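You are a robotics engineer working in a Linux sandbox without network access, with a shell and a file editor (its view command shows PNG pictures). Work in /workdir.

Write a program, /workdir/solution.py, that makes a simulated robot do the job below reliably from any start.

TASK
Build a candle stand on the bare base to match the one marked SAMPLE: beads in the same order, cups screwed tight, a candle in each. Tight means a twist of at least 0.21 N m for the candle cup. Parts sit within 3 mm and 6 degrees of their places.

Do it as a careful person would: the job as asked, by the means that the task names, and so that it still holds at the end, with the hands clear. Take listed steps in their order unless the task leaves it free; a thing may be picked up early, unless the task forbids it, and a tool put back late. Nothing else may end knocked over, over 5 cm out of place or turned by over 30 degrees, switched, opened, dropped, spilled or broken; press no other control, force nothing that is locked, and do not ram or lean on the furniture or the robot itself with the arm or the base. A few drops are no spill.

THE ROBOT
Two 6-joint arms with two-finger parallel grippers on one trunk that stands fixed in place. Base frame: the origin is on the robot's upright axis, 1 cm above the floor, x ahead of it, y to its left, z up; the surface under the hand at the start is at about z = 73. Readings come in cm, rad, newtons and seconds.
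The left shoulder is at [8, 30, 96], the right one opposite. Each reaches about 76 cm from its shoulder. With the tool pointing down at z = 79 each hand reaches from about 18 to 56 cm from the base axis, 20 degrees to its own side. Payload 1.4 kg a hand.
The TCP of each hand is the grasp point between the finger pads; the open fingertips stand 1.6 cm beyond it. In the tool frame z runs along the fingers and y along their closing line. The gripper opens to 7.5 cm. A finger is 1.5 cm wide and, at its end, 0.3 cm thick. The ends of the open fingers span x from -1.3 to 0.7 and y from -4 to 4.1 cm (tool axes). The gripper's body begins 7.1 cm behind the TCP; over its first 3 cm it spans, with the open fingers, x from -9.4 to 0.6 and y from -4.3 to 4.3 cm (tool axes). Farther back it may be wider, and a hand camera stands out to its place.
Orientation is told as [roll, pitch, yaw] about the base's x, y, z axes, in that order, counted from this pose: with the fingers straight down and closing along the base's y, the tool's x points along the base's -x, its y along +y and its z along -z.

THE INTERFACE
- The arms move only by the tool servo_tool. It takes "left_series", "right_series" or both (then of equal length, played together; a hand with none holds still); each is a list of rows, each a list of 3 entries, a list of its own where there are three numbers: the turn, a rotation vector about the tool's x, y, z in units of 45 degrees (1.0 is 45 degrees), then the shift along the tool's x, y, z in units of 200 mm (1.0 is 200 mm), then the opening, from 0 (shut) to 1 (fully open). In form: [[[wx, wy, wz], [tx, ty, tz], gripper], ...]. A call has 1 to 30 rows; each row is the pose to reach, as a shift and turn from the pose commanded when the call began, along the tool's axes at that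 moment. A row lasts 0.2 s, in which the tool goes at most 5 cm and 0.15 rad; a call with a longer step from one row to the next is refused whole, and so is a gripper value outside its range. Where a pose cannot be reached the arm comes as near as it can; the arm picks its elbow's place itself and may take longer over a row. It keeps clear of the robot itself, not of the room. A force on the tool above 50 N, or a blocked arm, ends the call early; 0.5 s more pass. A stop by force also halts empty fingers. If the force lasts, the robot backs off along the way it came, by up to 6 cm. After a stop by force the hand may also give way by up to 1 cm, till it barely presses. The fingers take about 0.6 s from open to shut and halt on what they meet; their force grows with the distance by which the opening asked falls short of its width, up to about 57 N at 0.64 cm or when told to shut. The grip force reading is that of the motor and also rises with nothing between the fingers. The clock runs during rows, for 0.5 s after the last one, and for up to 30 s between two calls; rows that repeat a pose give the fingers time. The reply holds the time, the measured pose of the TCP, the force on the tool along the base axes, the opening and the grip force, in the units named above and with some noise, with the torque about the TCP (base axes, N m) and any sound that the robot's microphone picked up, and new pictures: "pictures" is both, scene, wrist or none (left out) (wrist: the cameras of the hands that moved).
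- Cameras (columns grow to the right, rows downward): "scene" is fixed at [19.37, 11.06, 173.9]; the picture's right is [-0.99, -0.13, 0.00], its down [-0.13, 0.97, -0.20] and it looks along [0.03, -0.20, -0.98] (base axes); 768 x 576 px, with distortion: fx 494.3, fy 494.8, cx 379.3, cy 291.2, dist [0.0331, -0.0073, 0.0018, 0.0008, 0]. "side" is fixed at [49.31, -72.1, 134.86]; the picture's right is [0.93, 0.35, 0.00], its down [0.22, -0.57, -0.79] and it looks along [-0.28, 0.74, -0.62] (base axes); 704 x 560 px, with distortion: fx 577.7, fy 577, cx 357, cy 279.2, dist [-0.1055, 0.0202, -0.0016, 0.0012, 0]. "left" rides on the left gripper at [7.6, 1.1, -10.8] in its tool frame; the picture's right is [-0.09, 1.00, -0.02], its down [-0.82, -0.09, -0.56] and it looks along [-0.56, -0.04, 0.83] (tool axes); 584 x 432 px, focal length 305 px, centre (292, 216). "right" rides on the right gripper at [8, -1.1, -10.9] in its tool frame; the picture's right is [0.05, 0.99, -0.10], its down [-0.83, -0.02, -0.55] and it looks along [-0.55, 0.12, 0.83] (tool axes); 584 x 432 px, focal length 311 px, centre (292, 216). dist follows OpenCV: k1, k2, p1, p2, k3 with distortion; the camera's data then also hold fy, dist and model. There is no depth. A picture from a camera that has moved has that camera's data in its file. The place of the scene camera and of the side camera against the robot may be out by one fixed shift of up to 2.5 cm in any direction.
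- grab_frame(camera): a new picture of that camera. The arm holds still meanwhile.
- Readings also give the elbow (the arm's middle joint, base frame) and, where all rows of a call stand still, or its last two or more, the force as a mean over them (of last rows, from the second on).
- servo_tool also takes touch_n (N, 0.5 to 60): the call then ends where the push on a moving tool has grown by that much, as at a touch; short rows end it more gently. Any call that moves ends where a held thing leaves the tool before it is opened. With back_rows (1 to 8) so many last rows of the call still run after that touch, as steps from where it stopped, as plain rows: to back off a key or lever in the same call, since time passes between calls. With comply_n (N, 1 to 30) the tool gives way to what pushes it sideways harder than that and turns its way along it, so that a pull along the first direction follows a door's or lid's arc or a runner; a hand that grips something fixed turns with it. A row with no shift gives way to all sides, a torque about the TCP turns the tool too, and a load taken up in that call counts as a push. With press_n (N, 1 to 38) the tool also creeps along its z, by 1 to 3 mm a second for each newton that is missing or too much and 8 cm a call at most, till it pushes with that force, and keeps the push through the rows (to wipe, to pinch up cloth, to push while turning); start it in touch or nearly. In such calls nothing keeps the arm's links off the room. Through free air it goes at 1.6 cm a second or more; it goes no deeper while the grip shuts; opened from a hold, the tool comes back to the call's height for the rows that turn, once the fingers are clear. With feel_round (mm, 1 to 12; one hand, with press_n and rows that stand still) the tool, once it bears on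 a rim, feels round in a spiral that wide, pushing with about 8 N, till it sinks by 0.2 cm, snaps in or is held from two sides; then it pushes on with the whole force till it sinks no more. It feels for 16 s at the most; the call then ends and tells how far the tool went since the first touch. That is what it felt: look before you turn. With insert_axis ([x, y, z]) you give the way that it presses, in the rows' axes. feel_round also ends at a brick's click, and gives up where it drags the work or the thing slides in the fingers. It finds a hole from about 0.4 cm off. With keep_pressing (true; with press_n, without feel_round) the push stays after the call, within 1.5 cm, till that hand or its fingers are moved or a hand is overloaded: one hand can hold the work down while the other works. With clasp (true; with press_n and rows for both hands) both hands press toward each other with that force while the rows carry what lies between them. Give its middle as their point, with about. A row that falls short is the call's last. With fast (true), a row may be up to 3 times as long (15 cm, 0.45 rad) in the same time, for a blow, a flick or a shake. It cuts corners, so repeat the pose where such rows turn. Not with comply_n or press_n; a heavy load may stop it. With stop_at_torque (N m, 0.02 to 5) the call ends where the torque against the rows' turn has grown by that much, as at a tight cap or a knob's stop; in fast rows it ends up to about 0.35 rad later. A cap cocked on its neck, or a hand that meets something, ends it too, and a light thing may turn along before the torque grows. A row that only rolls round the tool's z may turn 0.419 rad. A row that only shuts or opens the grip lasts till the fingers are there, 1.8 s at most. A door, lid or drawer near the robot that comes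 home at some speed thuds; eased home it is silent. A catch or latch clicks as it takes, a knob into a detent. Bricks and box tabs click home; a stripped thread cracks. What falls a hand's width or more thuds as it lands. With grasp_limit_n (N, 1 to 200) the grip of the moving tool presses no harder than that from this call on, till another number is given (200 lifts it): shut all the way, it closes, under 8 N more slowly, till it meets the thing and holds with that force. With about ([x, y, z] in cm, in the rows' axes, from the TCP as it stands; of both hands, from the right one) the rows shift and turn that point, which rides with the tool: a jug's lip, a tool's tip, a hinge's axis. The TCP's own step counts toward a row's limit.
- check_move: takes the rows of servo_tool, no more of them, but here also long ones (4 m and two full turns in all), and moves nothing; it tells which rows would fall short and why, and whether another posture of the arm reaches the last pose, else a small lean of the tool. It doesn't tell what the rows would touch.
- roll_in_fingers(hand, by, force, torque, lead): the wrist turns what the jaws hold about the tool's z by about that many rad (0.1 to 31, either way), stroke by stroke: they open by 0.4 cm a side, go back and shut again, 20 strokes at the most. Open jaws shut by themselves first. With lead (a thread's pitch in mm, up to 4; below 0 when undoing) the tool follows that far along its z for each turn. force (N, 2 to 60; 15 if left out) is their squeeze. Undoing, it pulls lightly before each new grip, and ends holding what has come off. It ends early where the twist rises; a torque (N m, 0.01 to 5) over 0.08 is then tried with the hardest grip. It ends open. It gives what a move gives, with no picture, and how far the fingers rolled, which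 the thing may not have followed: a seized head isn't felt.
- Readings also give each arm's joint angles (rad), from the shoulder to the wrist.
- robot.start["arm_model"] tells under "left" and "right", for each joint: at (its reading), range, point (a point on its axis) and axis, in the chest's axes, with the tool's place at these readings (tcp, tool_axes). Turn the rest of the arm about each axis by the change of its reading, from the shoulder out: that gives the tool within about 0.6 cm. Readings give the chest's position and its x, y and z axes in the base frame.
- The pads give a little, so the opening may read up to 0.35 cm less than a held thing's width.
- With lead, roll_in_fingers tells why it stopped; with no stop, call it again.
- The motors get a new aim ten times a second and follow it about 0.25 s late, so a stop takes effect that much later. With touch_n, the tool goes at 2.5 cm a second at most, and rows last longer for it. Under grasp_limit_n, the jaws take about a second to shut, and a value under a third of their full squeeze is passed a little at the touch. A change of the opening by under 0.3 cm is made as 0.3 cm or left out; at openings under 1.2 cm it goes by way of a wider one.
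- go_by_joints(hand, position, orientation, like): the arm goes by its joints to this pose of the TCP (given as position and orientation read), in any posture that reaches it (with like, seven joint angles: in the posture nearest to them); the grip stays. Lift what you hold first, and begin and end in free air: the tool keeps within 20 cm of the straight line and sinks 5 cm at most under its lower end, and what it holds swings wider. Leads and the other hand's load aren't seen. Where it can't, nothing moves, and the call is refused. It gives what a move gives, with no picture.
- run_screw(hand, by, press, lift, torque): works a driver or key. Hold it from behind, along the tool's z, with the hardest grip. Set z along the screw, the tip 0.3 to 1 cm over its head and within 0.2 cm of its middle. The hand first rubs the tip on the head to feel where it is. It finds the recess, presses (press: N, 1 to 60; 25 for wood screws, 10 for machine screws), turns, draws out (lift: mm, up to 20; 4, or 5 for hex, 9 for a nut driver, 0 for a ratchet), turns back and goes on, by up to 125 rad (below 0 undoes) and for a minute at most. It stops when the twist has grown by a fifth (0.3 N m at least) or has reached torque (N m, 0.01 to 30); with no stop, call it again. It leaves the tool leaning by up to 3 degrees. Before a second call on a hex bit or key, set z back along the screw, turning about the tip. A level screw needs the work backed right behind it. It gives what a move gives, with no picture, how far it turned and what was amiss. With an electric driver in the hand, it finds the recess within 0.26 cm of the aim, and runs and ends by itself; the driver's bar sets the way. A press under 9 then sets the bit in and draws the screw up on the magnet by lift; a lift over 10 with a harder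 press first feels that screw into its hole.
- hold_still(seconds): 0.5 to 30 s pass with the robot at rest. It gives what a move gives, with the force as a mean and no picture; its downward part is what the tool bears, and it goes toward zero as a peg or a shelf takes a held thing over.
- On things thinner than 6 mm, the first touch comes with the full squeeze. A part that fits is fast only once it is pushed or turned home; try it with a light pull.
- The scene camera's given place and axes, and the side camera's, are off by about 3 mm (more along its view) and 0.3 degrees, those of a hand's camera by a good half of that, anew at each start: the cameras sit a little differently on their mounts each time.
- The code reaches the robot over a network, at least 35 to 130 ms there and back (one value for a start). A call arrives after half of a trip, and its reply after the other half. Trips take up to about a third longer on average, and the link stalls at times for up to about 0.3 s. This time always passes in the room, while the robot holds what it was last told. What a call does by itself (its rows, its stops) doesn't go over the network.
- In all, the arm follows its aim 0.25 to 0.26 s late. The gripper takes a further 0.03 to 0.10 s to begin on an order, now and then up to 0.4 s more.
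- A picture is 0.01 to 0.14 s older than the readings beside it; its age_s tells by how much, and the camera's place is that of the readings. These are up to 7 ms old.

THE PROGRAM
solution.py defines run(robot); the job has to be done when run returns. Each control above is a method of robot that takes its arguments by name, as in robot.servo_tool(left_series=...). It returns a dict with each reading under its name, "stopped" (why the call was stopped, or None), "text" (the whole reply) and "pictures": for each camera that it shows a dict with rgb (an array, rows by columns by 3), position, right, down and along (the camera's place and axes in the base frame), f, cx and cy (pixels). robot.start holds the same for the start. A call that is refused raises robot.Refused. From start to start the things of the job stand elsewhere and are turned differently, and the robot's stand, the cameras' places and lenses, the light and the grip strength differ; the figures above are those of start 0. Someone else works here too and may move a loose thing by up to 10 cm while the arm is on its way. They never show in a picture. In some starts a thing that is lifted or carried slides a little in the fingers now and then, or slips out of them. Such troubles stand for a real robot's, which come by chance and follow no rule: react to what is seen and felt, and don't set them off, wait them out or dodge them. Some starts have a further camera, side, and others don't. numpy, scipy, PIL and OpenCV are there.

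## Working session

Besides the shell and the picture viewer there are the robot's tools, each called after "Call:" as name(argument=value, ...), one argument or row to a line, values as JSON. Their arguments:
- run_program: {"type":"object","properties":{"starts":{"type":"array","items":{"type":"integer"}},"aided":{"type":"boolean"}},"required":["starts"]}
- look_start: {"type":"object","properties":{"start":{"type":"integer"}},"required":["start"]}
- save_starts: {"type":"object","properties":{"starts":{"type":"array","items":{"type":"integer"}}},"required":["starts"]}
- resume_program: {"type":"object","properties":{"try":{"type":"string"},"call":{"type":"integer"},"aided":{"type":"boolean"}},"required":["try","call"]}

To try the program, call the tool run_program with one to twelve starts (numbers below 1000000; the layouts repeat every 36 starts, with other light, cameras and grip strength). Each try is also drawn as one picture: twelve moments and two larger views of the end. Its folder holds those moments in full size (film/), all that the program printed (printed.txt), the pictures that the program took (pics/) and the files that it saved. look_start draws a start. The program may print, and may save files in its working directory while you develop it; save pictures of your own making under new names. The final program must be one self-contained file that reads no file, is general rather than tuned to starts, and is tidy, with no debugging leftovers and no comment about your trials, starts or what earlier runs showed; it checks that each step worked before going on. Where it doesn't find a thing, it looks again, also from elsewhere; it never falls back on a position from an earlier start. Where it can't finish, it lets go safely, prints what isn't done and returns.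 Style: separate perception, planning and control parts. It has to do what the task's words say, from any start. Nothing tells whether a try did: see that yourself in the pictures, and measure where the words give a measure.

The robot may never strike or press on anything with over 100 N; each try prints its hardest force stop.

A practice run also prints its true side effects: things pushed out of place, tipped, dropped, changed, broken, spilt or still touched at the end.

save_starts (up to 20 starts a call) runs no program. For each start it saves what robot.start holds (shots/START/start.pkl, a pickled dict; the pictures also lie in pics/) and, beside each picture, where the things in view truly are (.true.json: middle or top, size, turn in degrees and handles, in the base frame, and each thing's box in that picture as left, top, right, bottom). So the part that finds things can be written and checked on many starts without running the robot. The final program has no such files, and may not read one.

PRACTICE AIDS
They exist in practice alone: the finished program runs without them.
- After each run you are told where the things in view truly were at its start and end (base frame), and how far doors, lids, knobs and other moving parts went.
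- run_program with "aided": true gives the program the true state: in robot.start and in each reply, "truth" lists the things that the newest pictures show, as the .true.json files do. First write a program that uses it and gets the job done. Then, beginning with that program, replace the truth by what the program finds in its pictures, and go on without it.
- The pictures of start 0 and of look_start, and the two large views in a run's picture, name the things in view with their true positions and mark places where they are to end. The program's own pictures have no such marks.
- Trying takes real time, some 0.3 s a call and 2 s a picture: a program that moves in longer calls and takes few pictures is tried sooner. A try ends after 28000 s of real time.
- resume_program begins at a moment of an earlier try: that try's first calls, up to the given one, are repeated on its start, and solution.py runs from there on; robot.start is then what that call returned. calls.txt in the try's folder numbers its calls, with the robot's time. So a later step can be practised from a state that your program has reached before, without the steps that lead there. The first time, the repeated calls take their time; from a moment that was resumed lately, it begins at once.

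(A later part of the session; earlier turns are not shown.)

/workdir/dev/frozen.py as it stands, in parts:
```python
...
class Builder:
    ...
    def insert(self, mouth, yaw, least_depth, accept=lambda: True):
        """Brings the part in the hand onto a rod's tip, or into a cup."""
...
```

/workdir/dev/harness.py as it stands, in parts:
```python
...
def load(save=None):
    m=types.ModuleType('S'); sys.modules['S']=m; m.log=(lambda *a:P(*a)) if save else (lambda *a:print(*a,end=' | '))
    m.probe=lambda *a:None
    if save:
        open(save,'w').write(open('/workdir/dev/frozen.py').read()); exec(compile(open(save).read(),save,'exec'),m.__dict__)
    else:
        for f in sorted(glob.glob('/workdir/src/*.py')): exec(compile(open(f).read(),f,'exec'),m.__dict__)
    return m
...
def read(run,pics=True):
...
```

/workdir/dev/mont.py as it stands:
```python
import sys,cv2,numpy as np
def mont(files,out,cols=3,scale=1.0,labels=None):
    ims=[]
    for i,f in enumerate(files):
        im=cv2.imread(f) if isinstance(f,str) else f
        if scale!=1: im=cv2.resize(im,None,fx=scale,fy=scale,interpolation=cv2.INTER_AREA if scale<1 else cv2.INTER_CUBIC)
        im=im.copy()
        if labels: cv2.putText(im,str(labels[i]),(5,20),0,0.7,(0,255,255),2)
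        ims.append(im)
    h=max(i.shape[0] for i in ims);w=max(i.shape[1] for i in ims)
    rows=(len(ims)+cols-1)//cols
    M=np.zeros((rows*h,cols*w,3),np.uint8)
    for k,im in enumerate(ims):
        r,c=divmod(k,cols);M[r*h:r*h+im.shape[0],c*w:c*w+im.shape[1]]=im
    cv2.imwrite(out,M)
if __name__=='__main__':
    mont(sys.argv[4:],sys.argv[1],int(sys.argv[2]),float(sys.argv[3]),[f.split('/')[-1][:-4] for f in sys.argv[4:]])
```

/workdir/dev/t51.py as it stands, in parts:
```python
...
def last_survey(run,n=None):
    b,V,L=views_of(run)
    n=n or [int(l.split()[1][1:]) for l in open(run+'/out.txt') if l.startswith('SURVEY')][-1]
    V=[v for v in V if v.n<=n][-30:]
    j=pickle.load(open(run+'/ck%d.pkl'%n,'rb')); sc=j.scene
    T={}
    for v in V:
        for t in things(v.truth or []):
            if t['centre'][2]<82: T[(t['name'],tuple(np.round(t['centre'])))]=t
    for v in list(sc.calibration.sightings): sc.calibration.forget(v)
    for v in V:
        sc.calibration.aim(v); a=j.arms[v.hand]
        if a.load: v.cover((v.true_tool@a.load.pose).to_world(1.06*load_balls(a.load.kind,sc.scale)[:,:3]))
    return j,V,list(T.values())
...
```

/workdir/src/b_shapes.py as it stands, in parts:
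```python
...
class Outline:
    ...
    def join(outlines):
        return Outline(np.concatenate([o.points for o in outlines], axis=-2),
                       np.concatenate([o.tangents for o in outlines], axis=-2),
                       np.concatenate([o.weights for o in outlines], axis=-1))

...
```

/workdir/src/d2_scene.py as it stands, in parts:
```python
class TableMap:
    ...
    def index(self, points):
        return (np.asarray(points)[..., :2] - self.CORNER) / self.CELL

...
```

```bash
cd /workdir && cat src/d1_calibration.py && sed -n 95,460p src/d2_scene.py
```

```text
@dataclass(eq=False)
class Spot:
    """Where a thing stands on the table for as long as it isn't moved."""
    xy: np.ndarray
    yaw: float = 0.0


@dataclass
class Sighting:
    """Points of a thing, and where one picture shows them along normals scaled by 1 / error."""
    spot: Spot
    points: np.ndarray
    pixels: np.ndarray
    normals: np.ndarray


class Calibration:
    """Adjusts the arms' errors, the table's height, the things' size and their spots together.

    An arm's errors are, six each: joint offsets, joint sag per N m, the camera's seat on its
    bracket, the shoulder's seat on the trunk and the joints' errors per radian of travel.
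    Each picture adds some play in the joints.
    """

    ERROR_SPREADS = np.r_[np.array([0.7, 1.5, 1.2, 2.5, 2, 2.5, 0.01, 0.2, 0.3, 1.5, 2, 2]) * DEG,
                          [0.25 * DEG] * 3, 0.2, 0.2, 0.3, np.array([0.4, 1.2, 0.3]) * DEG, 0.9, 0.4, 0.6,
                          0.006, 0.015, 0.015, 0.015, 0.006, 0.004]
    PLAY = np.array([0.15, 0.08, 0.08, 0.1, 0.12, 0.12]) * DEG

    def __init__(self, chains, table):
        self.chains = chains
        self.errors = {hand: np.zeros(30) for hand in HANDS}
        self.table, self.scale = table, 1.0
        self.sightings, self.play = {}, {}

    def frame(self, spot):
        return Pose(turn(spot.yaw * UP), np.r_[spot.xy, self.table])

    def _arm(self, hand, told, q, play):
        chain, errors = self.chains[hand], self.errors[hand]
        torques = chain.gravity_torques(q)
        offsets = errors[:6] + errors[6:12] * torques + errors[24:] * (q - chain.at)
        bent, axes, points = chain.forward(q + offsets + play)
        seat = turn(errors[18:21])
        seat = Pose(seat, errors[21:24] + chain.shoulder - seat @ chain.shoulder)
        return seat @ bent @ chain.forward(q)[0].inverse() @ told, axes, points, torques

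    def true_pose(self, hand, told):
        """Where the tool is when the motors tell this pose."""
        return self._arm(hand, told, self.chains[hand].inverse(told)[0], 0.0)[0]

    def told_pose(self, hand, true):
        """What the motors tell when the tool is at this pose."""
        told = true
        for _ in range(3):
            told = told @ self.true_pose(hand, told).inverse() @ true
        return told

    def camera_on(self, tool, view):
        """Where a view's camera truly is when its hand truly is at that pose."""
        errors = self.errors[view.hand]
        return tool @ view.mount @ Pose(turn(errors[12:15]), errors[15:18])

    def aim(self, view):
        """Corrects a view's pose. Returns how the camera turns and shifts with each error."""
        tool, axes, points, torques = self._arm(view.hand, view.tool, view.joints, self.play.get(view, 0.0))
        view.true_tool, view.pose = tool, self.camera_on(tool, view)
        joints = np.hstack([axes, np.cross(axes, view.pose.p - points)]).T
        lever = np.cross(np.eye(3), view.pose.p - self.chains[view.hand].shoulder).T
        return np.hstack([joints, joints * torques, np.kron(np.eye(2), view.pose.R),
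                          np.block([[np.eye(3), np.zeros((3, 3))], [lever, np.eye(3)]]),
                          joints * (view.joints - self.chains[view.hand].at)])

    def note(self, view, sighting):
        others = [s for s in self.sightings.get(view, []) if s.spot is not sighting.spot]
        self.sightings[view] = others + [sighting]

    def forget(self, view):
        self.sightings.pop(view, None)
        self.play.pop(view, None)

    def note_point(self, view, spot, point, pixel, error=0.4):
        self.note(view, Sighting(spot, np.array([point] * 2), np.array([pixel] * 2), np.eye(2) / error))

    def _linearise(self, view, sighting, trusted):
        """A sighting's misfits, and their slopes by the camera's pose and by the world's values."""
        frame = self.frame(sighting.spot)
        arms = self.scale * sighting.points @ frame.R.T
        local = view.pose.to_local(frame.p + arms)
        misfit = np.sum((view.project(frame.p + arms) - sighting.pixels) * sighting.normals, axis=1)
        depth = -np.sum(sighting.normals * local[:, :2], axis=1) / local[:, 2]
        slope = (np.c_[sighting.normals, depth] * view.focal / local[:, 2:]) @ view.pose.R.T
        weight = 1 if trusted else 1 / np.sqrt(1 + np.mean(misfit ** 2) / np.mean(norm(sighting.normals) ** 2))
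        camera = np.c_[np.cross(slope, frame.p + arms - view.pose.p), -slope]
        world = np.c_[slope[:, 2], np.sum(slope * arms, 1) / self.scale, slope[:, :2], np.cross(arms, slope)[:, 2]]
        return weight * misfit, weight * camera, weight * world

    def adjust(self, rounds=2, trusted=None):
        """Gauss-Newton steps over all sightings, with each picture's play eliminated first.

        Sightings that fit badly count less, but for those of a trusted view in the first round.
        """
        spots = list(dict.fromkeys(s.spot for seen in self.sightings.values() for s in seen))
        column = {spot: 62 + 3 * k for k, spot in enumerate(spots)}
        spreads = np.r_[self.ERROR_SPREADS, self.ERROR_SPREADS, 3.0, 0.04, [10.0] * 3 * len(spots)]
        for count in range(rounds):
            values = np.r_[self.errors["left"], self.errors["right"], 0.0, self.scale - 1, [0.0] * 3 * len(spots)]
            normal, pull, eliminated = np.diag(spreads ** -2.0), values / spreads ** 2, []
            for view, seen in self.sightings.items():
                by_errors, blocks = self.aim(view), []
                for sighting in seen:
                    misfit, camera, world = self._linearise(view, sighting, view is trusted and not count)
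                    rows = np.zeros((len(misfit), len(spreads)))
                    rows[:, 30 * HANDS.index(view.hand) + np.arange(30)] = camera @ by_errors
                    rows[:, np.r_[60, 61, column[sighting.spot] + np.arange(3)]] = world
                    blocks.append((misfit, rows, camera @ by_errors[:, :6]))
                misfit, rows, by_play = (np.concatenate(block) for block in zip(*blocks))
                misfit = misfit - by_play @ self.play.get(view, np.zeros(6))
                absorb = np.linalg.solve(by_play.T @ by_play + np.diag(self.PLAY ** -2), by_play.T)
                kept = rows - by_play @ (absorb @ rows)
                normal, pull = normal + kept.T @ rows, pull + kept.T @ misfit
                eliminated.append((view, absorb @ misfit, absorb @ rows))
            step = -np.linalg.solve(normal, pull)
            for k, hand in enumerate(HANDS):
                self.errors[hand] += step[30 * k:30 * k + 30]
            self.table, self.scale = self.table + step[60], self.scale + step[61]
            for spot, k in column.items():
                spot.xy, spot.yaw = spot.xy + step[k:k + 2], spot.yaw + step[k + 2]
            for view, offset, slopes in eliminated:
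                self.play[view] = -offset - slopes @ step
        for view in self.sightings:
            self.aim(view)
    kind: str
    spot: Spot
    lying: bool = False
    score: float = 1.0

    @property
    def shape(self):
        return Lying(SHAPES[self.kind], self.spot.yaw) if self.lying else SHAPES[self.kind]


def in_plain_sight(eye, foot, height, posts):
    """Whether none of the posts (x, y, radius, top) stands between the eye and an upright thing."""
    discs = np.vstack([np.c_[posts[:, :2], foot[2] + share * (posts[:, 3] - foot[2]), posts[:, 2] + 1.0]
                       for share in (0.2, 0.4, 0.6, 0.8, 1.0)])
    return unhidden(foot + np.outer([0.3, 1.0], height * UP), eye, discs[discs[:, 2] < eye[2] + 2]).all()


def cluster(points, radius):
    """Lists of the indices of points that lie together."""
    labels = fclusterdata(points, radius, "distance", method="average") if len(points) > 1 else [1] * len(points)
    return [np.flatnonzero(np.equal(labels, label)) for label in np.unique(labels)]


def common_shift(first, second, most=4.5):
    """The small shift that lays the most groups of the second points on groups of the first."""
    first, second = ([points[members].mean(axis=0) for members in cluster(points, 1.0) if len(members) > 1]
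                     for points in (first, second))
    shifts = [a - b for a in first for b in second if norm(a - b) < most]
    return max(shifts, key=lambda shift: np.sum(norm(shifts - shift) < 1.0) - norm(shift) / most, default=0.0)


def bead_tint(view, centre, stacked):
    """A bead's colour as log r/g and log g/b, or None where the view doesn't show it."""
    rises = (0.0, 0.25) if stacked else (0.3, 0.55, 0.8)
    around = heading(bearing(view.pose.p - centre) + np.linspace(-0.7, 0.7, 7))
    points = np.array([centre + np.sqrt(1.9 - rise ** 2) * around + rise * UP for rise in rises])
    if not view.sees(points).all() or (stacked and unit(view.pose.p - centre)[2] > 0.72):
        return None
    return -np.diff(np.median(np.log(view.colours(points).reshape(-1, 3) + 4), axis=0))


def bead_kinds(views, centres, stacked=False):
    """The kind of each bead (None if unseen), allowing for a colour cast that they share."""
    seen = [[tint for view in views if (tint := bead_tint(view, centre, stacked)) is not None]
            for centre in centres]
    tints = {k: np.median(each, axis=0) for k, each in enumerate(seen) if each}
    cast, kinds = np.zeros(2), {}
    for _ in range(3):
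        kinds = {k: min(BEAD_TINTS, key=lambda kind: norm(tint - cast - BEAD_TINTS[kind]))
                 for k, tint in tints.items()}
        cast = np.median([cast] + [tint - BEAD_TINTS[kinds[k]] for k, tint in tints.items()], axis=0)
    return [kinds.get(k) for k in range(len(centres))]


class Scene:
    """What is known of the table: the loose parts, the base with its stacks, and the sample."""

    FULL = [["pearl"] * count + ["cup", "candle"] for count in ROD_BEADS]  # any full stand, by its shape
    STANDING = [Part(kind, Spot(None)) for kind in ("pearl", "cup", "candle")]  # one bead stands for all
    LYING = [Part(kind, Spot(None, yaw * DEG), True) for kind in ("pearl", "crystal", "candle")
             for yaw in (range(0, 180, 10) if kind in BEAD_TINTS else range(0, 360, 5))]

    def __init__(self, chains, table):
        self.calibration = Calibration(chains, table)
        self.parts, self.stacks = [], [[] for _ in ROD_BEADS]
        self.base = self.sample = self.map = self.clutter = self.room = None
        self.on_table, self.recent = [], []

    @property
    def table(self):
        return self.calibration.table

    @property
    def scale(self):
        return self.calibration.scale

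    def foot(self, spot):
        return np.r_[spot.xy, self.table]

    def pose_of(self, part):
        lie = part.shape.pose if part.lying else Pose(np.eye(3), np.zeros(3))
        return Pose(lie.R, self.foot(part.spot) + self.scale * lie.p)

    def on_stand(self, spot, points):
        return self.calibration.frame(spot).to_world(self.scale * np.asarray(points))

    def _spot_tops(self, views, ways, least):
        """(view, pixel of the top's middle, way) of all that looks like a part resting in one of these ways."""
        tops = []
        for view in views:
            rated = []
            for way in ways:
                for foot in spot_standing(view, way.shape, self.table, self.scale):
                    foot, match = match_standing(view, way.shape, foot, self.scale)
                    if match.score > least and match.seen > 0.8:
                        rated.append((match.score, view.project(foot + self.scale * way.shape.height * UP), way))
            tops += [(view, pixel, way) for score, pixel, way in rated
                     if not any(other > score and norm(at - pixel) < 8 for other, at, _ in rated)]
        return tops

    def _places(self, tops):
        """Where the tops stand on the table; a third number keeps the ways of resting far apart."""
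        ways = [way for _, _, way in tops]
        return np.reshape([np.r_[view.on_level(pixel, self.table + self.scale * way.shape.height)[:2], 99 * ways.index(way)]
                           for view, pixel, way in tops], (-1, 3))

    def calibrate(self, views):
        """A first calibration from the loose parts: of each hand alone, then of both together."""
        tops = self._spot_tops(views, self.STANDING, 0.42)
        if len(tops) < 20:
            raise Setback("too few parts were seen")
        right = np.array([view.hand == "right" for view, _, _ in tops])
        for radius, together in ((2.5, False), (2.0, False), (2.0, True), (1.5, True), (1.0, True)):
            places = self._places(tops)
            shift = common_shift(places[~right], places[right]) if together else 50 * UP
            self.calibration.sightings = {}
            for members in cluster(places + right[:, None] * shift, radius):
                spot = Spot(places[members, :2].mean(axis=0))
                for view, pixel, way in (tops[k] for k in members if len(members) > 1):
                    self.calibration.note_point(view, spot, way.shape.height * UP, pixel)
            self.calibration.adjust(5)
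            for view in views:
                self.calibration.aim(view)
        self.calibration.sightings = {}

    def in_view(self, view, part):
        sight = view.pose.p - self.foot(part.spot)
        return view.sees(self.foot(part.spot) + part.shape.height * UP) and norm(sight) < max(30, 2.5 * sight[2])

    def sight_part(self, view, part, reach=0.3, keep=True):
        """How well the view shows the part at its spot, or None if that is out of sight."""
        foot, top = self.foot(part.spot), part.shape.height * UP
        if not self.in_view(view, part):
            return None
        found, match = match_standing(view, part.shape, foot, self.scale, reach)
        if match.seen < 0.75:
            return None
        score = match.score if norm(found - foot) < reach + max(0.15, 0.008 * norm(view.pose.p - foot)) else 0.0
        if keep and score > 0.4:
            error = 0.4 if part.kind in BEAD_TINTS else 0.7
            self.calibration.note_point(view, part.spot, top, view.project(found + self.scale * top), error)
        return score

    def sight_stand(self, view, spot, stacks, reach=0.3):
        """How well the view shows a stand at its spot, or None if that is out of sight."""
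        frame = self.calibration.frame(spot)
        outline = stand_outline(stacks, frame.to_local(view.pose.p) / self.scale)

        def outline_at(change):
            return outline.placed(Pose(turn(change[3] * UP) @ frame.R, frame.p + change[:3]),
                                  self.scale + change[4])

        if view.trace(outline_at(np.zeros(5)))[2].sum() < 0.6:
            return None
        match = match_outline(view, outline_at, [reach + 0.2, reach + 0.2, 0.2, 0.05 * reach, 0.03 * reach],
                              reach * view.focal / norm(frame.p - view.pose.p))
        if match.score > 0.35:
            used = match.weights > 0.3 * outline.weights
            normals = match.normals[used] * 2.5 * np.sqrt(match.weights[used, None])
            self.calibration.note(view, Sighting(spot, outline.points[used], match.pixels[used], normals))
        return match.score

    def _rate(self, views, parts):
        """Scores the parts by how well the views show them, and sorts them by that."""
        scores = [[self.sight_part(view, part, 0.15, keep=False) for part in parts] for view in views]
        for part, column in zip(parts, zip(*scores)):
            column = [score for score in column if score is not None]
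            part.score = (sum(column) + 0.2) / (len(column) + 1)
        return sorted(parts, key=lambda part: -part.score - 0.06 * part.lying)

    def _standing(self, tops):
        """An upright part for each group of tops."""
        places = self._places(tops)
        return [Part(tops[members[0]][2].kind, Spot(np.median(places[members, :2], axis=0)))
                for members in cluster(places, 0.7)]

    def _lying(self, views, points):
        """The lying part that fits all views best near each of these points."""
        steps = np.arange(-1.2, 1.21, 0.15)
        shifts = np.array([(x, y, 0.0) for x in steps for y in steps])
        rates = np.zeros((len(points), len(self.LYING), len(shifts)))
        for view, (n, xy) in itertools.product(views, enumerate(points)):
            for k, way in enumerate(self.LYING if self.in_view(view, Part("pearl", Spot(xy))) else ()):
                outline = outline_of(way.shape, Pose(np.eye(3), np.r_[xy, self.table]), self.scale, view)
                rates[n, k] += view.rate_shifts(outline, shifts) / outline.weights.sum()
        best = [np.unravel_index(each.argmax(), each.shape) for each in rates]
        return [replace(self.LYING[k], spot=Spot(xy + shifts[m, :2], self.LYING[k].spot.yaw))
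                for xy, (k, m) in zip(points, best)]

    def _choose(self, views, found):
        """Those of the parts that the views agree on, the clearest first."""
        parts = []
        for part in self._rate(views, found):
            if part.score > 0.285 + 0.06 * part.lying and all(norm(part.spot.xy - other.spot.xy) > 2.5 for other in parts):
                parts.append(part)
        beads = [part for part in parts if part.kind in BEAD_TINTS]
        centres = [self.foot(bead.spot) + bead.shape.height / 2 * UP for bead in beads]
        for bead, kind in zip(beads, bead_kinds(views, centres)):
            bead.kind = kind
        return [part for part in parts if part.kind]

    def search_stand(self, views, spot, stacks, reach=1.25, step=0.25):
        """The score and the spot, near a rough one, at which a stand's edges fit the views best."""
        steps = np.arange(-reach, reach + step / 2, step)
        shifts = np.array([(x, y, 0.0) for x in steps for y in steps])
        swings = np.linspace(-0.085, 0.085, 2 * int(0.7 * reach / step) + 1) * reach
        scores, total = np.zeros((len(swings), len(shifts))), 0.1 * len(views)
        frame = self.calibration.frame(spot)
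        for view in views:
            outline = stand_outline(stacks, frame.to_local(view.pose.p) / self.scale)
            for k, swing in enumerate(swings):
                placed = outline.placed(Pose(turn(swing * UP) @ frame.R, frame.p), self.scale)
                if (shown := view.trace(placed)[2].sum()) > 0.6:
                    scores[k] += view.rate_shifts(placed, shifts)
                    total += shown / len(swings)
        k, n = np.unravel_index(scores.argmax(), scores.shape)
        if len(views) > 1: log('stand %.2f' % (scores.max() / total))  #DBG
        return scores.max() / total, Spot(spot.xy + shifts[n, :2], spot.yaw + swings[k])

    def _find_stand(self, views, stacks, labelled, away_from=None):
        spots = self.map.find_plates(labelled, away_from)
        if self.base and not labelled:  # the base's ends look alike, so the smaller turn is taken
            spots = [Spot(spot.xy, self.base.yaw + wrap(spot.yaw - self.base.yaw, np.pi)) for spot in spots]
        rated = [self.search_stand(views, spot, stacks) for spot in spots]
        score, spot = max(rated, key=lambda pair: pair[0], default=(0, None))
        if score < (0.17 if labelled else 0.25):
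            return None
        for reach in (0.8, 0.3):
            for view in views:
                self.sight_stand(view, spot, stacks, reach)
            self.calibration.adjust()
        return spot

    def _loose_parts(self, views, tops, needed):
        """The parts on the table. Lying ones are looked for where fewer stand upright than are needed."""
        def on_the_table(found):
            return [part for part in self._choose(views, found)
                    if (part.score > 0.42 or self.map.wood_round(part.spot.xy) > 0.4)
                    and min(plate_distance(stand, part.spot.xy) for stand in (self.sample, self.base)) > 0.8]

        parts, cells = on_the_table(self._standing(tops)), self.map.cells
        clear = [part for part in parts if part.score > 0.5]
        if not collections.Counter(needed) - collections.Counter(part.kind for part in clear):
            return parts
        explained = (plate_distance(self.base, cells) < 0.5) | (plate_distance(self.sample, cells) < 3)
        for part in clear:
            explained |= norm(cells - part.spot.xy) < 2.4
        found = on_the_table(parts + self._lying(views, self.map.patches(explained)))
        parts = [part for part in found if not part.lying]
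        for part in found:
            if part.lying and sum(other.kind == part.kind for other in parts) < needed.count(part.kind):
                parts.append(part)
        return parts

    def survey(self, views, needed=()):
        """Finds the parts, the base, the sample and the clutter anew. needed lists the kinds to expect."""
        for view in list(self.calibration.sightings):
            self.calibration.forget(view)
        for view in views:
            self.calibration.aim(view)
        tops, self.recent = self._spot_tops(views, self.STANDING, 0.33), []
        first = self._choose(views, self._standing(tops))
        for view, part in itertools.product(views, first):
            self.sight_part(view, part)
        self.on_table += [part.spot.xy for part in first if part.score > 0.42]
        self.map = TableMap(views, self.table + PLATE[2], np.array(self.on_table))
        sample = self._find_stand(views, self.FULL, labelled=True)
        base = self._find_stand(views, self.stacks, labelled=False, away_from=sample)
        if not (sample and base):
            raise Setback("the base and the sample weren't both found")
        self.sample, self.base = sample, base
        self.parts = self._loose_parts(views, tops, needed)
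        for part, same in itertools.product(self.parts, first):
            if not part.lying and norm(same.spot.xy - part.spot.xy) < 0.3:
                part.spot = same.spot
        movable = plate_distance(self.base, self.map.cells) < 2
        for part in self.parts:
            movable |= norm(self.map.cells - part.spot.xy) < (4.5 if part.kind == "candle" else 3.2)
        self.clutter = self.map.clutter(movable | (plate_distance(self.sample, self.map.cells) < 4))
        wood = cv2.GaussianBlur(self.map.wood, (0, 0), 1.5)
        bare = np.where(self.map.beyond < 2, movable | (wood > 0.4), (wood > 0.65) & (self.map.beyond < 14))
        bare |= plate_distance(self.base, self.map.cells) < 1.5
        self.room = self.map.CELL * ndimage.distance_transform_edt(bare).astype(np.float32)

    def read_sample(self, views):
        """The kinds of beads on each of the sample's rods, from the bottom up."""
        seats = [seat_of(rod, level) for rod, count in enumerate(ROD_BEADS) for level in range(count)]
        kinds = iter(bead_kinds(views, self.on_stand(self.sample, seats + ROUND_BEAD.height / 2 * UP), True))
        return [[next(kinds) for _ in range(count)] for count in ROD_BEADS]

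    def sight_stacked(self, view, rod, level, kind):
        """How well the view shows a part of that kind in its seat on the base."""
        seat = self.on_stand(self.base, seat_of(rod, level))
        found, match = match_standing(view, SHAPES[kind], seat, self.scale, 0.25)
        return match.score * (match.seen > 0.6) * (norm(found - seat) < 0.35)

    def align(self, view, reach=2.5):
        """Shifts a view sideways so that the known things in it fit best together."""
        outlines = [outline_of(part.shape, Pose(np.eye(3), self.foot(part.spot)), self.scale, view, 16)
                    for part in self.parts if self.in_view(view, part)]
        for spot, stacks in ((self.base, self.stacks), (self.sample, self.FULL)):
            if spot:
                frame = self.calibration.frame(spot)
                outlines.append(stand_outline(stacks, frame.to_local(view.pose.p) / self.scale).placed(frame, self.scale))
        steps = np.arange(-reach, reach + 0.01, 0.1)
        shifts = np.array(list(itertools.product(steps, steps))) @ view.pose.R[:, :2].T
        votes = -0.02 * norm(shifts)
        for outline in outlines:
            if (shown := view.trace(outline)[2].sum()) > 0.6:
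                rates = np.maximum(view.rate_shifts(outline, shifts) / max(shown, 1.5) - 0.15, 0)
                votes += ndimage.maximum_filter(rates.reshape(len(steps), -1), 5).ravel() + 0.3 * rates
        log('   align', shifts[np.argmax(votes)], '%.2f' % votes.max())  #DBG
        view.pose = view.pose.shifted(-shifts[np.argmax(votes)])

    def update(self, view, new_posture, base_shift=0.0, pivot=None):
        """Takes in a new view of the things that are known. Returns how well each one showed.

        A touch may have moved the base by base_shift, and turned it clockwise about the rod pivot.
        """
        if new_posture:
            self.align(view)
        if base_shift:
            guesses = [self.base]
            if pivot is not None:
                axis = self.on_stand(self.base, ROD_FEET[pivot])[:2]
                guesses += [Spot(axis + turn(angle * UP)[:2, :2] @ (self.base.xy - axis), self.base.yaw + angle)
                            for angle in np.arange(-7, -50, -7) * DEG]
            score, spot = max((self.search_stand([view], guess, self.stacks, base_shift, 0.1) for guess in guesses),
                              key=lambda pair: pair[0])
            self.base = spot if score > 0.15 else self.base
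        scores = {part: self.sight_part(view, part, 0.6) for part in self.parts}
        if self.base:
            scores[self.base] = self.sight_stand(view, self.base, self.stacks, 0.2 if base_shift else 0.5)
        self.sight_stand(view, self.sample, self.FULL, 0.5)
        self.recent.append(view)
        if len(self.recent) > 20:
            self.calibration.forget(self.recent.pop(0))
        self.calibration.adjust(3 if new_posture else 2, trusted=view)
        return scores

    def posts(self, leave_out=()):
        """Everything that stands on the table, as upright posts (x, y, radius, top)."""
        posts = [np.r_[part.spot.xy, self.scale * part.shape.radius, self.scale * part.shape.top]
                 for part in self.parts if part not in leave_out]
        plate = [(x, y, 1.5, PLATE[2]) for x in np.linspace(-10.4, 10.4, 10) for y in (-2.6, 0, 2.6)]
        stands = {self.sample: plate + [(x, 4.6, 2.2, 3.5) for x in (-3.5, 0, 3.5)]
                  + [(x, 0, 2.2, tip + 7.5) for x, tip in zip(ROD_FEET[:, 0], ROD_TIPS)]}
        if self.base and self.base not in leave_out:
            stands[self.base] = list(plate)
            for rod in set(range(len(ROD_BEADS))) - set(leave_out):
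                stands[self.base].append((ROD_FEET[rod, 0], 0, 0.7, ROD_TIPS[rod]))
                stands[self.base] += [(ROD_FEET[rod, 0], 0, SHAPES[kind].radius, seat_of(rod, level)[2] + SHAPES[kind].top)
                                      for level, kind in enumerate(self.stacks[rod])]
        for spot, local in stands.items():
            posts += [np.r_[self.on_stand(spot, (x, y, 0))[:2], self.scale * radius, self.scale * top]
                      for x, y, radius, top in local]
        return np.vstack([posts, self.clutter]) + [0, 0, 0, self.table]
```

```bash
cd /workdir && cat dev/harness.py && sed -n 1,60p dev/off.py
```

```text
import sys,os,glob,pickle,types,builtins,traceback,time
import numpy as np
np.set_printoptions(suppress=True,precision=2,linewidth=200)
def source(files=None):
    return '\n\n'.join(open(f).read() for f in (files or sorted(glob.glob('/workdir/src/*.py'))))
def load(save=None):
    m=types.ModuleType('S'); sys.modules['S']=m; m.log=(lambda *a:P(*a)) if save else (lambda *a:print(*a,end=' | '))
    m.probe=lambda *a:None
    if save:
        open(save,'w').write(open('/workdir/dev/frozen.py').read()); exec(compile(open(save).read(),save,'exec'),m.__dict__)
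    else:
        for f in sorted(glob.glob('/workdir/src/*.py')): exec(compile(open(f).read(),f,'exec'),m.__dict__)
    return m
_f=None
def P(*a):
    global _f
    if _f is None: _f=open('out.txt','w')
    builtins.print(*a,file=_f,flush=True)
def startno(): return int(os.getcwd().split('start')[-1].split('_')[0])
def slim(rep):
    rep=dict(rep); rep['pictures']={k:{a:b for a,b in v.items() if a!='rgb'} for k,v in (rep.get('pictures') or {}).items()}
    return rep
class Rec:
    """records calls; pictures are read back from pics/"""
    def __init__(s,robot):
        s._r=robot; s.start=robot.start; s.Refused=robot.Refused; s.n=0; s.last=robot.start
        s._f=open('rec.pkl','wb'); pickle.dump(('start',{},slim(robot.start)),s._f); s._f.flush()
    def __getattr__(s,name):
        def call(**kw):
            s.n+=1
            try: rep=getattr(s._r,name)(**kw)
            except s.Refused as e:
                P('REFUSED',s.n,name,e); pickle.dump((name,kw,{'refused':str(e)}),s._f); raise
            pickle.dump((name,kw,slim(rep)),s._f); s._f.flush(); s.last={**s.last,**rep}
            extra=[l for l in rep.get('text','').split('\n') if l and 'joints allow' not in l and not l.startswith(('left_','right_','chest','t:','pictures','picture'))]
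            if name!='grab_frame' and (rep.get('stopped') or extra): P('  #%d'%s.n,'TEXT',str(extra)[:400])
            return rep
        return call
def read(run,pics=True):
    import cv2
    out=[];f=open(run+'/rec.pkl','rb')
    while True:
        try: out.append(pickle.load(f))
        except Exception: break
    class Pic(dict):
        def __missing__(s,k):
            if k=='rgb': return cv2.imread(s['file'])[...,::-1].copy()
            raise KeyError(k)
    files={k:iter(sorted(glob.glob('%s/pics/*_%s.png'%(run,k)),key=lambda f:int(os.path.basename(f).split('_')[0]))) for k in('left','right','scene','side')}
    for n,(name,kw,rep) in enumerate(out):
        for k in list(rep.get('pictures',{})): rep['pictures'][k]=Pic(rep['pictures'][k],file=next(files[k],None))
    return out
import sys; sys.path.insert(0,'/workdir/dev')
from harness import *
S=load()
from S import *
from mont import mont
def views_of(run,upto=None,cover=True):
    L=read(run); last={}; V=[]
    class R: start=L[0][2]
    b=Body(R) if not L[0][2]['t'] else pickle.load(open(sorted(glob.glob(run+'/ck*.pkl'))[0],'rb')).body
    for n,(name,kw,rep) in enumerate(L):
        if upto and len(V)>=upto: break
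        if name=='grab_frame':
            h=kw['camera']
            if h in HANDS:
                v=View(rep['pictures'][h],h,b.mounts[h],b.joints(h)); v.width=b.width(h); cover and (v.cover_shelf(b.chains[h].shelf),v.cover_fingers(v.width)); v.n=n; v.truth=rep.get('truth'); V.append(v)
        else: b.reading.update(rep)
    return b,V,L
def truth_of(n):
    import json
    T={}
    for f in glob.glob(f'/workdir/shots/{n%36}/pics/*.true.json'):
        for t in json.load(open(f))['things']: T[(t['name'],tuple(t['centre']))]=t
    return list(T.values())
def no(run): return int(run.split('start')[-1])
def bgr(v,g=.75): return (255*(v.rgb[...,::-1]/255.)**g).astype(np.uint8).copy()
def draw(im,v,o,col=(0,255,0),k=1,org=(0,0)):
    px,n,w=v.trace(o)
    for p in px[w>0]: cv2.circle(im,tuple(np.round(((p-org+.5)*k-.5)*16).astype(int)),8 if k==1 else 20,col,-1,cv2.LINE_AA,4)
SURVEYS=['runs/009_start0','runs/009_start2']+sorted(glob.glob('runs/010_*'))+sorted(glob.glob('runs/01[78]_*'))
```

```bash
cd /workdir && cat > dev/picks.py <<'EOF'
import sys,re,glob; sys.path.insert(0,'dev')
from harness import *
def vec(s): return np.array(s.replace('[','').replace(']','').split(),float)
for d in sorted(glob.glob('runs/'+sys.argv[1])):
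    L=open(d+'/out.txt').read().split('\n')
    f=open(d+'/rec.pkl','rb'); st=pickle.load(f)[2]; T=st.get('truth') or []; T=T['things'] if isinstance(T,dict) else T
    sz={t['name']:t['size'] for t in T}
    print('==',d,[ (k[:9],v) for k,v in sz.items() if 'bare' in k or 'wax' in k])
    out=[]; head=None; sett=[]; sc=None
    for l in L:
        if l.startswith(('ADD','FETCH')): head=l.split(); sett=[]
        if l.startswith('SURVEY'): out.append('S'+l[-5:])
        if l.startswith('    settle'): sett.append(vec(l[10:]))
        if ' sc ' in l and 'look' in l: sc=re.search(r'sc (\S+)',l).group(1)
        if l.startswith('  held'):
            h=vec(l[6:l.index(']')]); kind=head[2] if head[0]=='ADD' else head[1]; hand=[w for w in head if w in('left','right')][0][0]
            out.append('%s%s%s z%.1f n%d h(%.1f %.1f) %s'%(hand.upper(),kind[:2],'/'+head[-1] if head[0]=='FETCH' else '',sett[-1][2],len(sett),h[0],h[2],sc[1:]))
    print(' | '.join(out))
EOF
python3 dev/picks.py '026*'
```

```text
== runs/026_start15 [('bare stan', [23.6, 7.9, 11.1]), ('wax candl', [3.0, 3.0, 6.7])]
S1.027 | Lcr z-0.0 n2 h(-0.0 1.5) .025 | Lpe z-0.0 n2 h(-0.2 1.6) .025 | Lcr z-0.0 n2 h(0.1 1.5) .024 | Lpe z0.1 n1 h(-0.2 1.5) .023 | Lme z-0.0 n1 h(-0.1 1.6) .025 | Lpe z0.0 n2 h(-0.1 1.6) .027 | S1.029 | Rcr/0 z0.2 n2 h(-0.2 1.8) .030 | Lcr z0.1 n2 h(-0.1 1.7) .026 | Rme/0 z-0.0 n1 h(-0.1 1.7) .027 | S1.028 | Rme/0 z0.1 n1 h(-0.0 1.8) .028 | Lme z-0.0 n2 h(-0.2 1.7) .027 | Lcu z0.0 n1 h(-0.3 2.0) .027 | Lcu z0.0 n2 h(-0.1 2.0) .028 | Lcu z0.0 n3 h(-0.3 2.0) .027 | Lca z-0.0 n1 h(-0.0 4.5) .027 | Rca/0 z-0.1 n2 h(-0.1 4.8) .027 | Lca z0.1 n2 h(0.0 4.8) .028 | Lca/28 z0.2 n4 h(1.6 4.1) .028 | Lca z0.1 n1 h(-0.0 4.9) .027
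== runs/026_start16 [('bare stan', [22.2, 7.4, 10.4]), ('wax candl', [2.8, 2.8, 6.3])]
S0.956 | Rcr z-0.1 n1 h(-0.3 1.5) .956 | Rpe z0.1 n4 h(-0.0 1.6) .956 | Lcr/0 z0.1 n2 h(-0.1 1.7) .956 | Rcr z-0.1 n1 h(-0.1 1.5) .956 | Rpe z0.0 n1 h(-0.1 1.5) .959 | Rme/20 z0.1 n3 h(0.5 1.7) .959 | Rme z-0.1 n1 h(0.0 1.6) .958 | Lpe/0 z-0.0 n2 h(-0.1 1.6) .957 | Rpe z-0.1 n1 h(-0.2 1.6) .958 | Lcr/0 z-0.0 n3 h(-0.0 1.7) .957 | Rcr z0.2 n1 h(-0.1 1.5) .957 | Rme/48 z0.1 n4 h(0.9 1.2) .957 | Rme z-0.0 n2 h(-0.2 1.7) .957 | Rcu z0.0 n4 h(-0.0 1.8) .958 | Rcu/28 z-0.1 n2 h(0.9 1.7) .959 | Rcu z0.1 n1 h(-0.0 2.0) .959 | Rcu/35 z0.0 n5 h(0.6 1.4) .956 | Rcu/10 z0.1 n1 h(0.4 2.0) .956 | Rcu/10 z0.0 n1 h(0.2 2.1) .956 | Rcu/10 z0.1 n1 h(0.2 1.9) .957 | Rcu/10 z0.2 n1 h(0.2 1.9) .956 | Rcu z0.1 n2 h(-0.1 1.8) .957 | Rca z0.0 n2 h(-0.2 4.5) .956 | Rca z-0.1 n3 h(-0.2 4.0) .958 | Rca z0.1 n2 h(-0.1 4.2) .959
== runs/026_start18 [('bare stan', [22.5, 7.5, 10.6]), ('wax candl', [2.8, 2.8, 6.4])]
S0.977 | Rcr z0.0 n1 h(-0.1 1.7) .976 | Rpe z0.1 n2 h(-0.1 1.7) .976 | Lcr/0 z0.1 n2 h(0.0 1.8) .976 | Rcr z0.1 n1 h(-0.1 1.7) .975 | Lpe/0 z0.1 n1 h(-0.2 1.7) .975 | Rpe z0.0 n1 h(-0.1 1.7) .975 | Lme/0 z0.0 n1 h(-0.0 1.7) .975 | Rme z-0.0 n1 h(-0.3 1.7) .974 | Lpe/0 z0.0 n1 h(0.0 1.7) .976 | Rpe z-0.0 n2 h(-0.0 1.8) .975 | Lcr/0 z-0.0 n1 h(-0.1 1.7) .976 | Rcr z0.1 n1 h(-0.2 1.6) .975 | Lme/0 z0.0 n1 h(-0.2 1.8) .975 | Rme z0.1 n1 h(-0.2 1.6) .975 | Rcu z0.1 n1 h(-0.3 1.9) .976 | Lcu/0 z0.1 n3 h(-0.2 1.9) .976 | Rcu z-0.0 n5 h(-0.3 2.0) .976 | Lcu/28 z-0.1 n2 h(0.6 1.7) .975 | Rcu z-0.0 n1 h(0.1 1.9) .975 | Rca z0.0 n3 h(-0.2 4.6) .976 | Rca/28 z0.0 n4 h(1.7 4.2) .977 | Rca z0.1 n2 h(-0.3 4.6) .977 | Lca/28 z-0.0 n4 h(1.6 4.0) .977 | Rca z0.1 n3 h(-0.1 4.7) .976
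== runs/026_start19 [('bare stan', [22.9, 7.6, 10.8]), ('wax candl', [2.9, 2.9, 6.5])]
S0.996 | Rcr z0.1 n2 h(-0.2 1.6) .994 | Lpe/25 z0.0 n2 h(-0.6 2.2) .994 | Rpe z0.1 n1 h(-0.0 1.7) .994 | Lcr/0 z-0.0 n3 h(-0.2 1.7) .993 | Rcr z-0.1 n1 h(-0.0 1.6) .993 | Lpe/25 z0.1 n2 h(-0.7 1.8) .994 | Rpe z-0.0 n2 h(-0.2 1.6) .995 | Rme z-0.0 n1 h(-0.1 1.6) .995 | Lpe/0 z-0.1 n1 h(0.0 1.6) .996 | Rpe z0.0 n2 h(-0.1 1.7) .994 | Lcr/0 z-0.1 n2 h(-0.1 1.7) .994 | Rcr z-0.1 n1 h(0.1 1.6) .994 | Rme z0.0 n2 h(-0.1 1.7) .996 | Rcu z0.0 n1 h(-0.1 1.9) .996 | Rcu z-0.1 n3 h(-0.2 2.0) .996 | Lcu/0 z-0.1 n4 h(-0.2 1.9) .996 | Rcu z0.1 n3 h(0.2 2.1) .995 | Rca z0.0 n2 h(-0.1 4.3) .998 | Rca z-0.1 n1 h(-0.3 4.3) .001 | Rca/25 z-0.0 n2 h(-1.7 4.0) .006 | Rca z0.1 n2 h(0.1 4.8) .006
== runs/026_start20 [('bare stan', [23.1, 7.7, 10.9]), ('wax candl', [2.9, 2.9, 6.5])]
S1.001 | Lcr z0.0 n3 h(-0.2 1.6) .005 | Lpe z0.0 n4 h(-0.1 1.5) .005 | Lcr z0.1 n1 h(-0.2 1.7) .004 | Lpe z0.1 n1 h(-0.4 1.5) .002 | Lme z-0.0 n1 h(-0.1 1.6) .002 | Rpe/0 z-0.2 n5 h(-0.1 1.5) .002 | Lpe z-0.1 n5 h(-0.3 1.5) .001 | Rcr/20 z-0.0 n5 h(0.4 1.7) .001 | Lcr z-0.1 n5 h(-0.4 1.4) .001 | Lme z0.2 n5 h(-0.0 2.0) .009 | Lcu z0.1 n1 h(-0.1 2.0) .013 | Lcu z0.0 n4 h(-0.3 1.7) .000 | Rcu/0 z0.1 n2 h(-0.0 2.1) .001 | Lcu z0.1 n3 h(-0.2 1.7) .000 | Lca z-0.1 n6 h(-0.1 5.0) .012 | Rca/0 z0.0 n3 h(0.1 4.7) .009 | Lca z-0.0 n3 h(-0.4 4.5) .009 | Rca/0 z-0.1 n3 h(-0.2 4.5) .000 | Lca z0.1 n3 h(-0.3 4.5) .002
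== runs/026_start22 [('bare stan', [23.8, 7.9, 11.2]), ('wax candl', [3.0, 3.0, 6.8])]
S1.029 | Lcr z-0.0 n2 h(-0.1 1.8) .032 | Lpe z0.1 n1 h(-0.1 1.8) .031 | Lcr z-0.0 n1 h(-0.1 1.6) .031 | Lpe z0.0 n1 h(-0.2 1.6) .030 | Lme z-0.1 n1 h(-0.1 1.6) .031 | Lpe z0.0 n1 h(-0.0 1.7) .030 | Lcr z-0.0 n1 h(-0.1 1.5) .032 | Rme/0 z0.1 n3 h(-0.3 1.7) .032 | Lme z0.0 n1 h(-0.1 1.6) .032 | Lcu z0.1 n1 h(-0.3 2.1) .031 | Lcu z0.1 n4 h(-0.2 2.0) .031 | Lcu/20 z0.1 n4 h(0.5 1.9) .031 | Lcu z0.2 n1 h(-0.2 2.1) .031 | Lca z-0.1 n2 h(-0.1 4.7) .031 | Lca z0.1 n2 h(-0.2 4.7) .030 | Rca/0 z-0.1 n3 h(-0.0 4.7) .030 | Lca z0.0 n1 h(-0.1 4.9) .031
== runs/026_start23 [('bare stan', [22.4, 7.5, 10.5]), ('wax candl', [2.8, 2.8, 6.3])]
S0.973 | Lcr z-0.0 n1 h(0.0 1.8) .985 | Lpe z-0.0 n1 h(-0.2 1.6) .985 | Lcr z0.1 n1 h(-0.1 1.6) .984 | Lpe z0.2 n2 h(-0.0 1.9) .989 | Lme z0.2 n3 h(0.0 1.9) .988 | Rpe/0 z0.2 n6 h(-0.1 2.0) .987 | Lpe z0.1 n1 h(0.1 1.7) .982 | Lcr z-0.1 n4 h(-0.1 1.4) .991 | Rme/35 z0.8 n9 h(2.1 0.9) .993 | S0.969 | S0.963 | S0.962 | S0.967
== runs/026_start24 [('bare stan', [23.2, 7.7, 10.9]), ('wax candl', [2.9, 2.9, 6.6])]
S1.007 | Lca/0 z0.1 n2 h(-0.2 4.8) .009 | Lcr z0.1 n1 h(-0.1 1.7) .008 | Lpe z-0.1 n1 h(-0.3 1.6) .008 | Lcr z0.1 n2 h(-0.2 1.7) .009 | Lpe z0.2 n2 h(-0.2 1.7) .010 | Rme/0 z0.1 n3 h(-0.1 1.7) .009 | Lme z-0.0 n1 h(-0.1 1.7) .008 | Lpe/28 z-0.0 n1 h(0.4 1.5) .008 | Lpe z-0.0 n2 h(-0.1 1.6) .010 | Lcr/42 z0.2 n1 h(0.8 1.6) .011 | Lcr z0.1 n1 h(-0.1 1.8) .011 | Rme/52 z0.1 n2 h(1.1 1.3) .008 | S1.002 | Lme z-0.0 n5 h(-0.2 1.5) .003 | Lcu z-0.0 n1 h(-0.2 2.0) .006 | Lcu z-0.0 n3 h(-0.1 2.0) .006 | Lcu z0.1 n2 h(-0.2 1.6) .006 | Lca z-0.0 n1 h(-0.1 4.7) .004 | Lca z0.1 n3 h(-0.3 4.6) .005 | Rca/0 z-0.0 n3 h(-0.1 4.5) .004 | Lca z-0.1 n3 h(-0.2 4.7) .004
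== runs/026_start25 [('bare stan', [23.4, 7.8, 11.0]), ('wax candl', [2.9, 2.9, 6.6])]
S1.013 | Rcr z-0.1 n2 h(-0.2 1.5) .014 | Rpe z0.1 n1 h(-0.1 1.7) .014 | Rcr z0.1 n1 h(-0.1 1.4) .014 | Lpe/0 z0.1 n2 h(-0.1 1.7) .016 | Rpe z0.1 n1 h(-0.2 1.6) .015 | Rme z0.0 n1 h(-0.0 1.5) .014 | Lpe/35 z0.0 n2 h(0.8 1.5) .014 | Rpe z0.1 n1 h(-0.1 1.5) .013 | Lcr/0 z-0.0 n1 h(-0.2 1.6) .014 | Rcr z0.2 n2 h(-0.2 1.5) .014 | Lme/0 z0.0 n4 h(-0.1 1.6) .016 | S1.016 | Rme z0.1 n3 h(-0.2 1.7) .018 | Rcu z0.1 n1 h(-0.1 2.1) .019 | Rcu z0.1 n7 h(-0.2 1.9) .018 | Lcu/0 z-0.1 n4 h(-0.1 1.8) .019 | Rcu z0.1 n3 h(-0.2 1.8) .020 | Rca z-0.1 n2 h(-0.1 4.8) .018 | Rca z0.1 n6 h(-0.0 4.9) .016 | Rca/12 z0.0 n2 h(-1.0 4.8) .016 | Rca z0.0 n1 h(-0.2 4.7) .015
== runs/026_start26 [('bare stan', [23.8, 7.9, 11.2]), ('wax candl', [3.0, 3.0, 6.7])]
S1.027 | Lcr z0.2 n1 h(-0.1 1.8) .028 | Lpe z-0.1 n1 h(-0.2 1.6) .029 | Lcr z0.2 n1 h(-0.1 1.6) .029 | Lpe z0.1 n1 h(-0.4 1.4) .030 | Lme z-0.0 n1 h(-0.3 1.7) .029 | Lpe/12 z0.1 n2 h(-0.3 1.7) .030 | Lpe z-0.1 n2 h(-0.1 1.5) .030 | Lcr z0.0 n1 h(0.1 1.5) .031 | Lme z0.1 n1 h(-0.2 1.6) .031 | Lcu z-0.0 n1 h(-0.1 2.0) .031 | Lcu z-0.1 n1 h(-0.1 1.9) .029 | Lcu/25 z-0.2 n4 h(-0.7 1.4) .030 | Lcu z0.1 n2 h(-0.3 2.0) .030 | Rca/0 z0.1 n3 h(0.0 4.9) .031 | Lca z-0.2 n2 h(-0.2 4.7) .031 | Rca/0 z-0.2 n2 h(0.1 4.6) .031 | Lca z0.1 n4 h(-0.2 4.9) .030 | Rca/25 z-0.1 n1 h(-2.1 4.3) .033 | Lca z0.1 n6 h(-0.2 4.8) .035
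== runs/026_start27 [('bare stan', [22.3, 7.4, 10.5]), ('wax candl', [2.8, 2.8, 6.3])]
S0.965 | Lcr z0.0 n2 h(-0.3 1.7) .965 | Lpe z-0.1 n3 h(-0.2 1.6) .965 | Lcr z-0.1 n2 h(-0.1 1.6) .966 | Lpe z0.0 n1 h(-0.2 1.6) .967 | Lme z0.0 n1 h(-0.3 1.6) .966 | Lpe z-0.0 n2 h(0.0 1.6) .966 | Lcr z0.0 n1 h(-0.1 1.6) .966 | Lme z-0.0 n1 h(0.1 1.6) .967 | Lcu z-0.0 n1 h(-0.1 1.9) .967 | Lcu z0.0 n4 h(-0.2 1.6) .970 | Lcu/20 z-0.1 n4 h(0.2 1.9) .966 | Lcu z0.1 n2 h(-0.1 1.9) .967 | Lca z-0.1 n3 h(-0.3 4.5) .968 | Rca/0 z-0.1 n4 h(-0.2 4.5) .967 | Lca z0.1 n3 h(-0.1 4.5) .967 | Rca/28 z0.1 n1 h(1.9 4.0) .967 | Lca z0.0 n2 h(-0.2 4.5) .965
== runs/026_start28 [('bare stan', [22.8, 7.6, 10.8]), ('wax candl', [2.9, 2.9, 6.5])]
S0.993 | Rcr z0.0 n1 h(-0.1 1.8) .991 | Rpe z0.1 n2 h(0.1 1.8) .992 | Lcr/0 z0.1 n2 h(-0.1 1.8) .992 | Rcr z0.1 n2 h(0.1 1.8) .991 | Lpe/0 z0.1 n1 h(-0.2 1.7) .991 | Rpe z0.0 n1 h(0.1 1.8) .992 | Rme z-0.0 n1 h(-0.2 1.8) .991 | Lpe/0 z0.1 n3 h(-0.1 1.8) .991 | Rpe z0.2 n1 h(-0.1 1.7) .991 | Rcr/35 z0.2 n6 h(1.1 1.4) .992 | Rcr z0.0 n1 h(0.0 1.7) .991 | Lme/0 z-0.1 n1 h(-0.0 1.7) .991 | Rme z-0.0 n1 h(-0.1 1.8) .991 | Rcu z0.1 n2 h(-0.0 2.0) .992 | Rcu z-0.1 n3 h(0.1 1.8) .994 | Lcu/0 z-0.0 n2 h(-0.1 1.8) .992 | Rcu z-0.2 n2 h(-0.1 1.7) .991 | Rca z-0.1 n3 h(-0.1 4.5) .990 | Rca/25 z0.0 n1 h(-1.9 4.1) .991 | Rca z0.1 n3 h(-0.2 4.6) .991 | Rca/28 z-0.1 n4 h(1.8 4.0) .991 | Rca z0.1 n4 h(-0.2 4.7) .990
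```

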